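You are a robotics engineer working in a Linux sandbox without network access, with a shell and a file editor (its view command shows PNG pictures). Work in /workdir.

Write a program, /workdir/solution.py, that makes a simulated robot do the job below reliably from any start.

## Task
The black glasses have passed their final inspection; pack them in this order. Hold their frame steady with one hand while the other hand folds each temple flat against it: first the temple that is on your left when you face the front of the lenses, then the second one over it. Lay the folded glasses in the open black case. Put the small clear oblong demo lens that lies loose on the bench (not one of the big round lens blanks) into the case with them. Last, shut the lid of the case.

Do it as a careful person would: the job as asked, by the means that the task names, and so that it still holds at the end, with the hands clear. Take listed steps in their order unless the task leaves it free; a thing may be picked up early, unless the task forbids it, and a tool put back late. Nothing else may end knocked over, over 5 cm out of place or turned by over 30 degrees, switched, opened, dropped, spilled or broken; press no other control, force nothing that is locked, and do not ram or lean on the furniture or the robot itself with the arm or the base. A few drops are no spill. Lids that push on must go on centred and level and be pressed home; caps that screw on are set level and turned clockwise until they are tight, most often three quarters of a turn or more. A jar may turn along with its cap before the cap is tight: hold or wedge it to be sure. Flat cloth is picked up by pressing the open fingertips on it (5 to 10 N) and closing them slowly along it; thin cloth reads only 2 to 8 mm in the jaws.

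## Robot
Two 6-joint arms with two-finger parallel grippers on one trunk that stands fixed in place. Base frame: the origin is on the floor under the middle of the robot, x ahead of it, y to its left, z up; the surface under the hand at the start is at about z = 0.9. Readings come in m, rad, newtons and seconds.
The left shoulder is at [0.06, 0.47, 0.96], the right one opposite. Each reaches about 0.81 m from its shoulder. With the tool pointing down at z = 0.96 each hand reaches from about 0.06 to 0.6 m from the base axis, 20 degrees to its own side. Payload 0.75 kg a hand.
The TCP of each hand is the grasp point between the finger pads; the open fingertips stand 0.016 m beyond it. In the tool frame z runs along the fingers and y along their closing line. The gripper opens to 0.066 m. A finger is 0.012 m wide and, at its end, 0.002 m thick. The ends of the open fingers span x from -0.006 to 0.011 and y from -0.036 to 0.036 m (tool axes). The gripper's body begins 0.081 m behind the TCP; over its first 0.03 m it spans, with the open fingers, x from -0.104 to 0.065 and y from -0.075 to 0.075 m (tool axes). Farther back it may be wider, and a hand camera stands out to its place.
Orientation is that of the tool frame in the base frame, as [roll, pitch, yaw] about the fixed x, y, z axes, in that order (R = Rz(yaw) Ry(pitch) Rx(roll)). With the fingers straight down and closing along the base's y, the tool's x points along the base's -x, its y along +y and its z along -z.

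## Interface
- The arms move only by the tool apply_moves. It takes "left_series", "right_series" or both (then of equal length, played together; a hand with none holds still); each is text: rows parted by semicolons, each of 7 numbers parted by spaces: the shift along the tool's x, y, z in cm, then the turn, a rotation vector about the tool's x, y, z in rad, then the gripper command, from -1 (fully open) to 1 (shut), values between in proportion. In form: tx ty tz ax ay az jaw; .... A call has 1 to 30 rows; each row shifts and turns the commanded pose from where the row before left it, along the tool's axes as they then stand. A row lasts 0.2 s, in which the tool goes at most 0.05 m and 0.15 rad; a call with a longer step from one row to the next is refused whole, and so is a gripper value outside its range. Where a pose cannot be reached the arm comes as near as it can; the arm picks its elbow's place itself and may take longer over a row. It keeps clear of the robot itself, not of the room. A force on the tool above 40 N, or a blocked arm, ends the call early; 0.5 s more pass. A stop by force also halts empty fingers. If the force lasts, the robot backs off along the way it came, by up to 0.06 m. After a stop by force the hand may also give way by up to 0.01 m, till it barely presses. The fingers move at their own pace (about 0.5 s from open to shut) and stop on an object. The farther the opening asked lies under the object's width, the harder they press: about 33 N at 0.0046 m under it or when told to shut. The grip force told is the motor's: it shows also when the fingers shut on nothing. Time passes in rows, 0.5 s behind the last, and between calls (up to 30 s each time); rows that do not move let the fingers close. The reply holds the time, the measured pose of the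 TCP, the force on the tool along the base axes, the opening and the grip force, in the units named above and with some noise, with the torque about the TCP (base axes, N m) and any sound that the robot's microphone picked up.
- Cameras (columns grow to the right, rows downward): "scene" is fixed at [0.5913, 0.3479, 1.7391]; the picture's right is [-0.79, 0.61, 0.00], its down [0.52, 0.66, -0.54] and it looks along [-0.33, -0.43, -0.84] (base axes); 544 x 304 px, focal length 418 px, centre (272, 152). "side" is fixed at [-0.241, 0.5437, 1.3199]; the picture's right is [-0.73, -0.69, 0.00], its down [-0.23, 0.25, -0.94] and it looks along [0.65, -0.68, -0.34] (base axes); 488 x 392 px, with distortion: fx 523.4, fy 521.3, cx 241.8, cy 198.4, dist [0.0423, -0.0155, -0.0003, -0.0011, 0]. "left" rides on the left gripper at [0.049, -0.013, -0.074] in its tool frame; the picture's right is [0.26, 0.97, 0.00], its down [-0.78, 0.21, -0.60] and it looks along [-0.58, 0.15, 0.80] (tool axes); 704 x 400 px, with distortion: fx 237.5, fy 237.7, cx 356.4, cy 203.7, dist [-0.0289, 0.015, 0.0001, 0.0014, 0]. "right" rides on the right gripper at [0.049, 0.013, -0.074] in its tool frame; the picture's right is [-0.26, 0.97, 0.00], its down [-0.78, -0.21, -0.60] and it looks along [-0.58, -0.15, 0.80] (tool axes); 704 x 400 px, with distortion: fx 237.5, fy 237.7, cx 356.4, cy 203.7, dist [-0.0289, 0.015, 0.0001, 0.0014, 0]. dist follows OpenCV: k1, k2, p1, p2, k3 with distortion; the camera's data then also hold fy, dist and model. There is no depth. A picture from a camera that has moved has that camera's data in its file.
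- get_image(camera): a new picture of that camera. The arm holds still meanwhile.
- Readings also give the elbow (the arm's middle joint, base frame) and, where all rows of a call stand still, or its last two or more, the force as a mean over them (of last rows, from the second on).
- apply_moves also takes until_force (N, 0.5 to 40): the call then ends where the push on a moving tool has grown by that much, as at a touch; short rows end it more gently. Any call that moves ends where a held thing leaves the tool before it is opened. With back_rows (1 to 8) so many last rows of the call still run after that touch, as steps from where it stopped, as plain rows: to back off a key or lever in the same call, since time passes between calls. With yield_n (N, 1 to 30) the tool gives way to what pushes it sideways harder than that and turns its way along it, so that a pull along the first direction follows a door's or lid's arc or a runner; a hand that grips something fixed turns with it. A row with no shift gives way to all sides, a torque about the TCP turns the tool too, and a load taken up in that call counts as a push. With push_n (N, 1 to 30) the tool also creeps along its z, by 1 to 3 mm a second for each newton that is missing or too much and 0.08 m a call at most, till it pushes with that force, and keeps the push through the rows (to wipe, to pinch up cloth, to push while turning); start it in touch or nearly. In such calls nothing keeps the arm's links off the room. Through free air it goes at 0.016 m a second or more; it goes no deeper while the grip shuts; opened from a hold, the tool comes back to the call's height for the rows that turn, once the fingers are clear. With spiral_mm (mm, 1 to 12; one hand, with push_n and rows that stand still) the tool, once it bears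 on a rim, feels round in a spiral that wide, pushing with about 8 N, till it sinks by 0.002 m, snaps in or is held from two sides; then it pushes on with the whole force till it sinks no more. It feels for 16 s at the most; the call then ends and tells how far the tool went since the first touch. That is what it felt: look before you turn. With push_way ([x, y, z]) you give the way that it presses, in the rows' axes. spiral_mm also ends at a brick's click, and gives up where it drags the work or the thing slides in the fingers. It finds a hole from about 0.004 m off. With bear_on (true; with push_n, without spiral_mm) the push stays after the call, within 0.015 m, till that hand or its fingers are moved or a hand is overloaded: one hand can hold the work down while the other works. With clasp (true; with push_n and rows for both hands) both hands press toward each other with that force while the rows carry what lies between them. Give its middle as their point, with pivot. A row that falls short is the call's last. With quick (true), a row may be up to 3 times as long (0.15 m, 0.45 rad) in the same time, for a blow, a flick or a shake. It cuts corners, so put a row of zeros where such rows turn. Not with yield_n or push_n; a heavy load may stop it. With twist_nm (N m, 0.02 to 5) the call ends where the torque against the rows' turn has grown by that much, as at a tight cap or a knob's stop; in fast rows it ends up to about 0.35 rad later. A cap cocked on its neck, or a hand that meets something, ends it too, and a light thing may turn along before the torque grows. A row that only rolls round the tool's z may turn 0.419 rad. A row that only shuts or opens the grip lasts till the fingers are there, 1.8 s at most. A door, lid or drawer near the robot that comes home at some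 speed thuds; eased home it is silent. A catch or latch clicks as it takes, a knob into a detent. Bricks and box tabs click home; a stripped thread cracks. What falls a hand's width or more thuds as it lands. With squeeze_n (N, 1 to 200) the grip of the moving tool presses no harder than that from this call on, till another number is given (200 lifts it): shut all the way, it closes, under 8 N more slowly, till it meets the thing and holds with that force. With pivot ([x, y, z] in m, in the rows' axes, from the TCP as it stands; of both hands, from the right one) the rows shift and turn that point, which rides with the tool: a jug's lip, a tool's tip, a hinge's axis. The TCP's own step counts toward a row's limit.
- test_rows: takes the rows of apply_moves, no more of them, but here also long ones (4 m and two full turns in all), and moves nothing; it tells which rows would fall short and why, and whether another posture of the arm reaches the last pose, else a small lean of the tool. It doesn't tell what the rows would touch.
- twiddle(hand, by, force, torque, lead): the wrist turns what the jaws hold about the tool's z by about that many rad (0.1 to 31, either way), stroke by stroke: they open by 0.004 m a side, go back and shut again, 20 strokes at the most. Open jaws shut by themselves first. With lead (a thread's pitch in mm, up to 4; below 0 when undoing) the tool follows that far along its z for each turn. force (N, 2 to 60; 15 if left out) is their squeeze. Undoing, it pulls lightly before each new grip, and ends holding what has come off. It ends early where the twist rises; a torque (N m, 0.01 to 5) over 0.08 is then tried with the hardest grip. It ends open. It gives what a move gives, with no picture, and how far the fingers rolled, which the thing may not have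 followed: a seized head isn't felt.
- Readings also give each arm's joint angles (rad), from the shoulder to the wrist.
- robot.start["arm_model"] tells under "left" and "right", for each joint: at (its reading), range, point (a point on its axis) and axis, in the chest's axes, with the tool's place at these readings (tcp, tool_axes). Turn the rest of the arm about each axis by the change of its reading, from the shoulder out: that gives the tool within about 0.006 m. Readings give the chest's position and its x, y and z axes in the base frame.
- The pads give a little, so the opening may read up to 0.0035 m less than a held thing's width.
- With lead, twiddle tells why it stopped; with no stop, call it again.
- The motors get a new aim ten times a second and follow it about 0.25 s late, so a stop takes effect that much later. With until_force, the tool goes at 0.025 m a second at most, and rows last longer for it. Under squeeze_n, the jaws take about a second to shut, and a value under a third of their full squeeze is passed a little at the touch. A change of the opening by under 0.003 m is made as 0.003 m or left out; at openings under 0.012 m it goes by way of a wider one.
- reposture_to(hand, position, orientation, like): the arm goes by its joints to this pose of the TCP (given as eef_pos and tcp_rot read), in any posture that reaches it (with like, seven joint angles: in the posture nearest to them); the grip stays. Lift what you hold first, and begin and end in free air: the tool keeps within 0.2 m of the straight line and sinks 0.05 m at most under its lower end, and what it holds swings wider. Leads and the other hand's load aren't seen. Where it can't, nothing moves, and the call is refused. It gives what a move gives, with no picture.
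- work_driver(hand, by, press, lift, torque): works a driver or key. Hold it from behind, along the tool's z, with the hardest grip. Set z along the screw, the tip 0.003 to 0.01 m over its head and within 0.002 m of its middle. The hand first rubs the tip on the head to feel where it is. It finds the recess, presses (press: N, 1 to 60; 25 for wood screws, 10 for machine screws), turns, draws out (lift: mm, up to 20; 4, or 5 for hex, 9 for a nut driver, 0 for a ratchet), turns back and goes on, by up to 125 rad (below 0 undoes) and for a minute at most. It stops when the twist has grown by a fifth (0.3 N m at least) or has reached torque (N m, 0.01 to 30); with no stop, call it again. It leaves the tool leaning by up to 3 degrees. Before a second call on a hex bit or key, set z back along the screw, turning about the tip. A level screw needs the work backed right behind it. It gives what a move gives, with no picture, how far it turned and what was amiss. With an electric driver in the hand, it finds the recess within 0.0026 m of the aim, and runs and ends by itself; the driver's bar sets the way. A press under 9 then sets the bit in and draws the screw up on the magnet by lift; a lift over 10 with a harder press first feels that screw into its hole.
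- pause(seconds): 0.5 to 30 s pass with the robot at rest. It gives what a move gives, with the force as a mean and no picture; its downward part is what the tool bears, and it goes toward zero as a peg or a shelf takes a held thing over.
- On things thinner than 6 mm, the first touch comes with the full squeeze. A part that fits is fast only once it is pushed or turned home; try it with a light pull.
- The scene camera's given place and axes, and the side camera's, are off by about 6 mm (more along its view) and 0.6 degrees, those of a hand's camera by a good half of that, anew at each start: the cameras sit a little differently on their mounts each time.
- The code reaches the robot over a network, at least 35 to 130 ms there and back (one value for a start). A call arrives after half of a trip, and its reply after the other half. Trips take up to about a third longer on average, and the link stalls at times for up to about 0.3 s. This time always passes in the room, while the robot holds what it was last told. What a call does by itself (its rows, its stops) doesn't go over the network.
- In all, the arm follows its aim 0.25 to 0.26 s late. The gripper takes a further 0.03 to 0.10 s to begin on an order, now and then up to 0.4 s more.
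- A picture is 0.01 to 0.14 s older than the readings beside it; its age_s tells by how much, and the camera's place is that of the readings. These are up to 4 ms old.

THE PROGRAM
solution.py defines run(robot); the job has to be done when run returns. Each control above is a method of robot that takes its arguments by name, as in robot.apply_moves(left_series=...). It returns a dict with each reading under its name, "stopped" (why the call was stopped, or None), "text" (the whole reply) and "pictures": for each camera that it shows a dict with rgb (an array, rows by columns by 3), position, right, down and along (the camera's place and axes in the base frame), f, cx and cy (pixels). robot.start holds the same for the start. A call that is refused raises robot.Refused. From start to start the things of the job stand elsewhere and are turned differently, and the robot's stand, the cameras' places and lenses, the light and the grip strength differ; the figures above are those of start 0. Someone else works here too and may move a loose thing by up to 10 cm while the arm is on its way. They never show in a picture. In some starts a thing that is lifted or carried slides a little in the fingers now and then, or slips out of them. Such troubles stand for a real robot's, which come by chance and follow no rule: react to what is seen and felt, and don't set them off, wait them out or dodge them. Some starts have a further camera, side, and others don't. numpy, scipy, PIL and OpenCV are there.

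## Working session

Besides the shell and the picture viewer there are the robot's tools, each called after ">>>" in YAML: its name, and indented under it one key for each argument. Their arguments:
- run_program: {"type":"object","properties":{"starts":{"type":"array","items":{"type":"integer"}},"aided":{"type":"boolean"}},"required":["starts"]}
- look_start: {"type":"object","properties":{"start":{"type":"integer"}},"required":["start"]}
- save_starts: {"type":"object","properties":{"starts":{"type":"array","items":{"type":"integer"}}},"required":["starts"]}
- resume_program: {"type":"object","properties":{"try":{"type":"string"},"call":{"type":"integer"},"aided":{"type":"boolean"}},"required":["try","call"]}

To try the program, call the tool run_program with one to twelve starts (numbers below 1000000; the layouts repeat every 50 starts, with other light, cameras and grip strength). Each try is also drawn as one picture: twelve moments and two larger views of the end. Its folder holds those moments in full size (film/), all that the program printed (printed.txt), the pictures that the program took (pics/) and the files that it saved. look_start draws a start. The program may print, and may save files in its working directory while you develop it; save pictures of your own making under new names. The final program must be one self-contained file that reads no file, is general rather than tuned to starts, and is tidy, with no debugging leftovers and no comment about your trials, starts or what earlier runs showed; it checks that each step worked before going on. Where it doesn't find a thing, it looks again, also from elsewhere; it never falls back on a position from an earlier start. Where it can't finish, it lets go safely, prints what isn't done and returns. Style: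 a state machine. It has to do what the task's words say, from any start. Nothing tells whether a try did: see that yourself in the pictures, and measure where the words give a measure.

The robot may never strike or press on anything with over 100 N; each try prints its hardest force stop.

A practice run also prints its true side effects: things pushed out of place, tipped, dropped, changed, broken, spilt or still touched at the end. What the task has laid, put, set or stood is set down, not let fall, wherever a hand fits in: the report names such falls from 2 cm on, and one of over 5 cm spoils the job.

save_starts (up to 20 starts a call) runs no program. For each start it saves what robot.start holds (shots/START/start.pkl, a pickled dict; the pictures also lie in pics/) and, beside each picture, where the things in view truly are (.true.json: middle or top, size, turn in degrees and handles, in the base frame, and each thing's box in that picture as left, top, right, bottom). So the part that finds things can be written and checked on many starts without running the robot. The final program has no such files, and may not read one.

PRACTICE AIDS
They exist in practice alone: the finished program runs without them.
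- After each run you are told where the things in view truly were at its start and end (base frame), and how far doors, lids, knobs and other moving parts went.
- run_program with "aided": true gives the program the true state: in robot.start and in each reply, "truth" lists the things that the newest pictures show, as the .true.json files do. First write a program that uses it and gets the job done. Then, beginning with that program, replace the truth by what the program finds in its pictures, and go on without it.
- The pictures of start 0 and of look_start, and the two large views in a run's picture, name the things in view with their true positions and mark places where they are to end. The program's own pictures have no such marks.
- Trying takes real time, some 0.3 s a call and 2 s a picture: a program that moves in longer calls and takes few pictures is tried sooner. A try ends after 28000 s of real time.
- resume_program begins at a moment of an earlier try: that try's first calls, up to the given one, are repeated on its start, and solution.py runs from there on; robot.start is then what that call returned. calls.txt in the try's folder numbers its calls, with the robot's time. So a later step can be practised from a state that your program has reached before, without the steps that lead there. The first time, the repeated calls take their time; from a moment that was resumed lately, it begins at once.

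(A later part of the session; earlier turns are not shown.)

View /workdir/dev/ends_057.png

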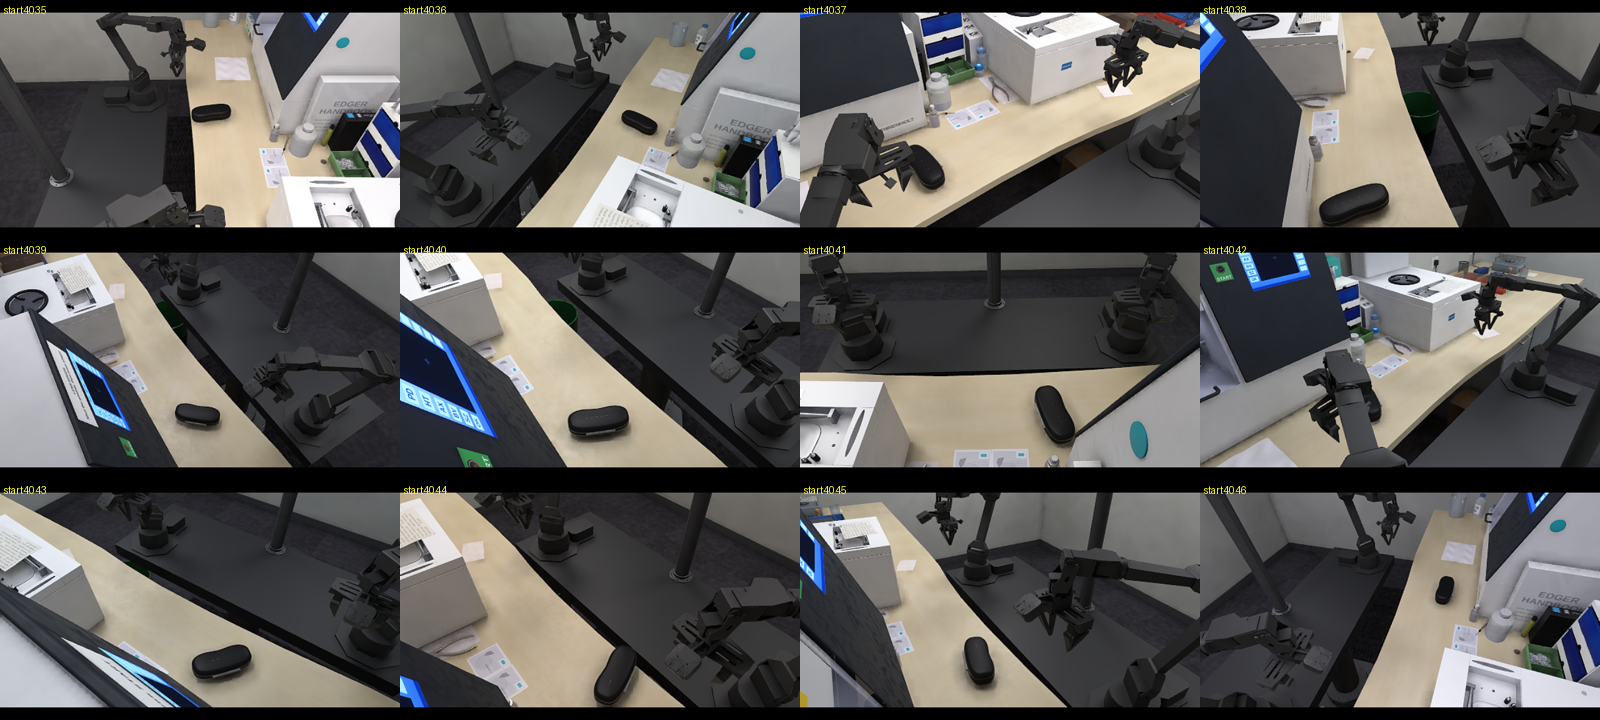

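```bash
cd /workdir; grep -n "^class \|^def \|    def " solution.py | sed -n '75,400p' | awk '{printf "%s; ", $0}' | sed 's/  */ /g' | cut -c1-9000
```

```text
599:def ground_gap(points, things):; 605:class Room:; 612: def __init__(self, views):; 627: def carve(self, views):; 634: def bare(self, view):; 640: def bare_share(self, view, points):; 645: def leave_out(self, things):; 656: def clearance(self, balls):; 661: def bears(self, points):; 669:class Thing:; 674: def __init__(self, pose, angles=()):; 679: def merit(self):; 683: def seen(self):; 687: def glimpsed(self):; 691: def ready(self):; 695: def points(self):; 698: def middle(self):; 701: def off(self, other):; 705: def shapes(self, any_way=False):; 709: def perches(self):; 713: def wires(self):; 718: def lines(cls, view):; 725: def strength(cls, step, around):; 729: def changed(self, by):; 734: def placed(self, pose):; 737: def bent(self, angles):; 740: def lying(self, axes, level):; 745: def wire_edges(self, view, pixels, strands, girth):; 754: def feel(self, view, shifts):; 762: def profile(offset):; 772: def settle(self, views, spread, tries):; 777: def turned(self, angle):; 781: def slid(self, view, spread):; 785: def weighed(self, views):; 789: def judge(self, views):; 796: def fit(self, views, spread, reach=14):; 822:def mirrored(points):; 826:class Glasses(Thing):; 852: def cue(view):; 856: def ready(self):; 859: def folded(self, temple):; 862: def swung(self, temple, angle):; 865: def darkness(self, view):; 871: def mean(offsets):; 880: def temple_shown(self, view, temple):; 884: def gain(angle):; 893: def shape(self):; 897: def edges(self, view, pixels):; 907:class Lens(Thing):; 922: def cue(view):; 925: def shape(self):; 928: def edges(self, view, pixels):; 935:class Case(Thing):; 954: def shell(self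, rings):; 958: def shape(self):; 961: def shapes(self, any_way=False):; 966: def judge(self, views):; 977: def weighed(self, views):; 984: def tipped(self):; 987: def standing(self, angle, shift=0.0):; 994: def lid_frames(self, goal, count):; 999: def holds(self, thing):; 1006: def wires(self):; 1009: def edges(self, view, pixels):; 1020: def outward(loop):; 1024: def beyond(loop):; 1038:def best(things):; 1042:def search(shapes, views, middle, reach, count=5, spread=None, others=(), inside=None):; 1052: def evidence(height):; 1076: def rank(fit):; 1098:def at_tips(axes, point):; 1103:def frame_grips(any_way=False):; 1112:def lens_grips(any_way=False):; 1127:def lens_touches():; 1137:def grips_on(thing, any_way=False):; 1141:def temple_push(temple, angle, slant):; 1148:def lid_grips():; 1160:def lid_push(case, angle, axes):; 1166:class Space:; 1169: def __init__(self, arm, room, width, other, things, work=(), load=None):; 1176: def slack(self, joints):; 1195: def finger_room(self, pose):; 1200: def least(self, path, bound=-0.01):; 1209: def along(self, poses, bound=-0.01, step=0.04):; 1216: def detours(self, start, goal):; 1228: def route(self, goal):; 1233: def options():; 1240:def rate(options, slack, enough=AMPLE, least=0.0):; 1252:def choose(options, slack, what, enough=AMPLE, least=0.0):; 1259:class Planner:; 1262: def __init__(self, body, room):; 1272: def note(self, thing):; 1278: def note_packed(self, thing):; 1282: def in_case(self, thing):; 1285: def handicap(self, arm, pose, more=0):; 1291: def space(self, arm, width, work=(), load=None, without=(), other=None):; 1305: def in_hand(self, arm):; 1308: def home(self, arm):; 1311: def aside(self, arm):; 1317: def way_in(arm, pose, drop=None):; 1322: def viewpoints(self, arm, points, count):; 1350: def grip_slack(self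, arm, thing, grip, bound):; 1357: def lift(self, arm):; 1366: def packing_grips(self, arm, thing):; 1378: def fetch(self, thing, rated, least=0.0):; 1380: def slack(option, bound):; 1387: def spots(self, thing):; 1398: def relay(self, thing, takes, thens):; 1400: def bother(spot):; 1418: def errands(self, thing):; 1420: def takes(any_way):; 1437: def errand(self, thing):; 1440: def free_spot(self, arm, wanted=None):; 1445: def spots():; 1449: def slack(spot, bound):; 1458: def case_gap(self, lens):; 1461: def escapes(self, lens):; 1472: def drag(self, lens):; 1479: def lead(option):; 1484: def slack(option, bound):; 1494: def slant(self, holder, joints, load, temple, least=0.0):; 1500: def slack(slant, bound):; 1506: def station(self, holder, load):; 1512: def slack(pose, bound):; 1527: def berths(self, load):; 1542: def stowage(self, arm, load, least=0.0):; 1549: def slack(berth, bound):; 1558: def lid_turn(self, goals):; 1565: def slack(grip, bound):; 1575: def lid_sweep(self, axes):; 1583: def rim_sweep(self, axes):; 1591: def push_axes(self, sweep):; 1610:class Hands:; 1613: def __init__(self, body):; 1627: def nearest(self, place):; 1630: def travel(self, arm, joints, opening=WIDEST):; 1638: def draw_back(self, arm):; 1642: def park(self, arm):; 1648: def survey(self):; 1670: def look_round(self, arm, points, count):; 1680: def past_case(self, kind, views):; 1685: def lose(self, thing, why):; 1691: def track(self, kind, views):; 1709: def inspect(self, arm, kind, count):; 1716: def find(self, kind):; 1739: def find_on_bench(self, last, place):; 1753: def find_at_case(self, last):; 1759: def found(self, thing):; 1765: def refit_load(self, arm, view):; 1776: def slipped(self, arm):; 1783: def close_in(self, arm, aim, measure, opening=WIDEST, drop=None):; 1798: def bear_down(self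, arm, pose, press):; 1807: def grasp(self, arm, grip):; 1817: def pick(self, arm, kind, grip):; 1840: def drag(self, shift, arm, touch):; 1858: def put(self, arm, place, measure, press, opening, drop=None):; 1862: def measure_both(views):; 1874: def set_down(self, arm, spot):; 1880: def stow(self, arm, berth, drop):; 1890: def check_packed(self, arm):; 1904: def temple_angle(self, holder, temple):; 1912: def sight_load(self, holder, temple):; 1927: def fold(self, holder, temple):; 1936: def push(angle):; 1962: def measure_lid(self):; 1975: def turn_lid(self, grip, goal):; 1981: def way():; 1996: def push(self, sweep):; 2012:class State(enum.Enum):; 2032:class Job:; 2038: def __init__(self, robot):; 2047: def plan(self):; 2050: def run(self):; 2062: def next_step(self):; 2086: def survey(self):; 2090: def take(self, kind):; 2095: def take_glasses(self):; 2098: def take_lens(self):; 2101: def free_lens(self):; 2110: def set_down(self):; 2116: def fold(self, temple):; 2134: def fold_first(self):; 2137: def fold_second(self):; 2140: def stow(self):; 2153: def check_case(self):; 2157: def right_case(self):; 2164: def raise_lid(self):; 2178: def shut_lid(self):; 2184: def recover(self):; 2200: def look_again(self):; 2214: def finish(self):; 2230: def let_go(self, arm):; 2234: def undone(self):; 2241:def run(robot):; 
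```

```bash
cd /workdir; sed -n 2008,2242p solution.py
```

```text
# ---------------------------------------------------------------- the job

class State(enum.Enum):
    SURVEY = enum.auto()
    TAKE_GLASSES = enum.auto()
    FOLD_FIRST = enum.auto()
    FOLD_SECOND = enum.auto()
    STOW_GLASSES = enum.auto()
    FREE_LENS = enum.auto()
    TAKE_LENS = enum.auto()
    STOW_LENS = enum.auto()
    CHECK_CASE = enum.auto()
    RAISE_LID = enum.auto()
    SHUT_LID = enum.auto()
    RIGHT_CASE = enum.auto()
    SET_DOWN = enum.auto()
    RECOVER = enum.auto()
    LOOK_AGAIN = enum.auto()
    FINISH = enum.auto()
    DONE = enum.auto()


class Job:
    """The state machine. Each state is a method that does its step and returns the next state."""

    # How often a state may be entered before the job is given up; 12 for any other.
    VISITS = {State.SURVEY: 2, State.SHUT_LID: 5, State.LOOK_AGAIN: 5, State.RECOVER: 30}

    def __init__(self, robot):
        self.troubles = (Setback, robot.Refused, ValueError)  # a fit to useless pictures raises the last
        self.body = Body(robot)
        self.hands = Hands(self.body)
        self.errand = None   # what the latest thing was taken for
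        self.station = None  # where the glasses are being held for folding
        self.drags = 0

    @property
    def plan(self):
        return self.hands.plan

    def run(self):
        state, visits = State.SURVEY, collections.Counter()
        while state is not State.DONE:
            visits[state] += 1
            if visits[state] > self.VISITS.get(state, 12):
                state = State.FINISH
            try:
                state = getattr(self, state.name.lower())()
            except self.troubles as trouble:
                print(f"{state.name}: {trouble}")
                state = State.LOOK_AGAIN if isinstance(trouble, Blocked) else State.RECOVER

    def next_step(self):
        """The state that follows from how things stand."""
        plan = self.plan
        case = plan.things[Case]
        due = next((kind for kind in (Glasses, Lens) if kind not in plan.packed), None)
        for load in plan.held.values():
            spot = self.errand.spot
            if case.tipped or type(load) is not due or spot and (load.ready or not spot.ready):
                return State.SET_DOWN
            if not load.ready:
                return State.FOLD_SECOND if load.folded(LEFT_TEMPLE) else State.FOLD_FIRST
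            return State.STOW_GLASSES if due is Glasses else State.STOW_LENS
        if case.tipped:
            return State.RIGHT_CASE
        if not self.hands.checked:
            return State.CHECK_CASE
        if due is Glasses:
            return State.TAKE_GLASSES
        if due is Lens:
            return State.FREE_LENS if plan.case_gap(plan.things[Lens]) < 0.015 else State.TAKE_LENS
        if self.hands.shut:
            return State.FINISH
        return State.RAISE_LID if case.angles[0] > rad(92) else State.SHUT_LID

    def survey(self):
        self.hands.survey()
        return State.RECOVER if self.plan.missing else self.next_step()

    def take(self, kind):
        self.errand, self.station = self.plan.errand(self.plan.things[kind]), None
        self.hands.pick(self.errand.arm, kind, self.errand.grip)
        return self.next_step()

    def take_glasses(self):
        return self.take(Glasses)

    def take_lens(self):
        return self.take(Lens)

    def free_lens(self):
        """Draw out a lens that lies right by the case or under its lid, where a grip would knock the case."""
        drag = self.plan.drag(self.plan.things[Lens]) if self.drags < 4 else None
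        if drag is None:
            return State.TAKE_LENS
        self.drags += 1
        self.hands.drag(*drag)
        return self.next_step()

    def set_down(self):
        arm = self.errand.arm
        self.hands.park(self.body.other(arm))
        self.hands.set_down(arm, self.plan.free_spot(arm, self.errand.spot))
        return self.next_step()

    def fold(self, temple):
        """Fold a temple where the last one went well, or else at a new station."""
        holder, plan = self.errand.arm, self.plan
        station, self.station = self.station, None
        if station is None:
            station = plan.station(holder, plan.held[holder])[0]
            if station is None:
                return State.SET_DOWN
            self.hands.park(self.body.other(holder))
            self.hands.travel(holder, holder.solve(station @ inverse(plan.held[holder].pose)))
        if self.hands.refit_load(holder, self.body.look(holder)):
            raise Setback("the glasses have slid in the fingers")
        plan.handicap(holder, station, 1)
        self.hands.fold(holder, temple)
        plan.handicap(holder, station, -1)
        self.station = station
        return self.next_step()

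    def fold_first(self):
        return self.fold(LEFT_TEMPLE)

    def fold_second(self):
        return self.fold(RIGHT_TEMPLE)

    def stow(self):
        """Lay the load in the case, or down again if the grip does not suit the case."""
        arm, plan = self.errand.arm, self.plan
        if Glasses not in plan.packed and plan.stowage(arm, plan.held[arm], -0.004)[0] is not None:
            self.hands.refit_load(arm, self.hands.inspect(arm, Case, 2)[-1])
        berth = plan.stowage(arm, plan.held[arm], -0.004)[0]
        if berth is None:
            return State.SET_DOWN
        self.hands.stow(arm, *berth)
        return self.next_step()

    stow_glasses = stow_lens = stow

    def check_case(self):
        self.hands.check_packed(self.errand.arm)
        return self.next_step()

    def right_case(self):
        """Bring a case that has tipped onto its lid back onto its bottom."""
        self.hands.push(self.plan.rim_sweep)
        self.plan.note(self.plan.things[Case].standing(Case.OPEN))
        self.hands.measure_lid()
        return self.next_step()

    def raise_lid(self):
        """Turn the lid past upright in the fingers: a push on it as it lies back would only shove the case."""
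        now = self.plan.things[Case].angles[0]
        goals = [(rad(76), 0.0), (rad(82), 0.0), (rad(88), 0.0), (rad(88), 0.025)]
        goals += [(now - stroke, 0.0) for stroke in rad([35, 20, 13, 8]) if now - stroke > rad(88)]
        turning = self.plan.lid_turn(goals)
        if turning is None:
            if now < rad(102 if self.plan.room.margin > 0.001 else 112):
                return State.SHUT_LID
            raise Blocked("there is no clear grip on the lid")
        self.hands.turn_lid(*turning)
        self.hands.measure_lid()
        return self.next_step()

    def shut_lid(self):
        self.hands.push(self.plan.lid_sweep)
        self.plan.lid_pushes += 1
        self.hands.measure_lid()
        return self.next_step()

    def recover(self):
        """Get the hands clear, find what has gone from its place, and go on from there."""
        hands = self.hands
        if self.plan is None:
            return State.SURVEY
        if hands.vain_searches >= 4:
            return State.FINISH
        for arm in self.body.arms[::-1]:
            hands.draw_back(arm)
        for arm in list(self.plan.held):
            hands.refit_load(arm, self.body.look(arm))
        for kind in (Case, Glasses, Lens):
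            if kind in self.plan.missing:
                hands.find(kind)
        return self.next_step()

    def look_again(self):
        """Map the bench round the things from close by, and make do with a narrower margin."""
        room = self.plan.room
        room.margin = max(room.margin - 0.004, 0.0)
        looks = {kind: self.hands.look_round(self.hands.nearest(thing.middle()), thing.points(), 3)
                 for kind, thing in self.plan.things.items() if kind not in self.plan.packed}
        for views in looks.values():
            room.carve(views)
        room.leave_out(self.plan.things.values())
        for kind, views in looks.items():
            if views:
                self.hands.track(kind, views)
        return State.RECOVER

    def finish(self):
        """Let go of what is still held, take the hands away, and say what is left undone."""
        undone = self.undone()
        for arm, step in itertools.product(self.body.arms[::-1] if self.plan else (), (self.let_go, self.hands.park)):
            try:
                step(arm)
            except self.troubles as trouble:
                print(f"FINISH: {trouble}")
        for kind in self.hands.unsure:
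            print(f"Not made sure of: the {kind.NAME} did not show clearly in the case.")
        if undone:
            print("Not done: " + ", ".join(undone) + ".")
        elif not self.hands.unsure:
            print("The glasses and the lens are packed, and the case is shut.")
        return State.DONE

    def let_go(self, arm):
        if arm in self.plan.held:
            self.hands.set_down(arm, self.plan.free_spot(arm))

    def undone(self):
        packed = self.plan.packed if self.plan else ()
        steps = {"folding and packing the glasses": Glasses in packed, "packing the demo lens": Lens in packed,
                 "shutting the lid": self.hands.shut}
        return [step for step, done in steps.items() if not done]


def run(robot):
    Job(robot).run()
```

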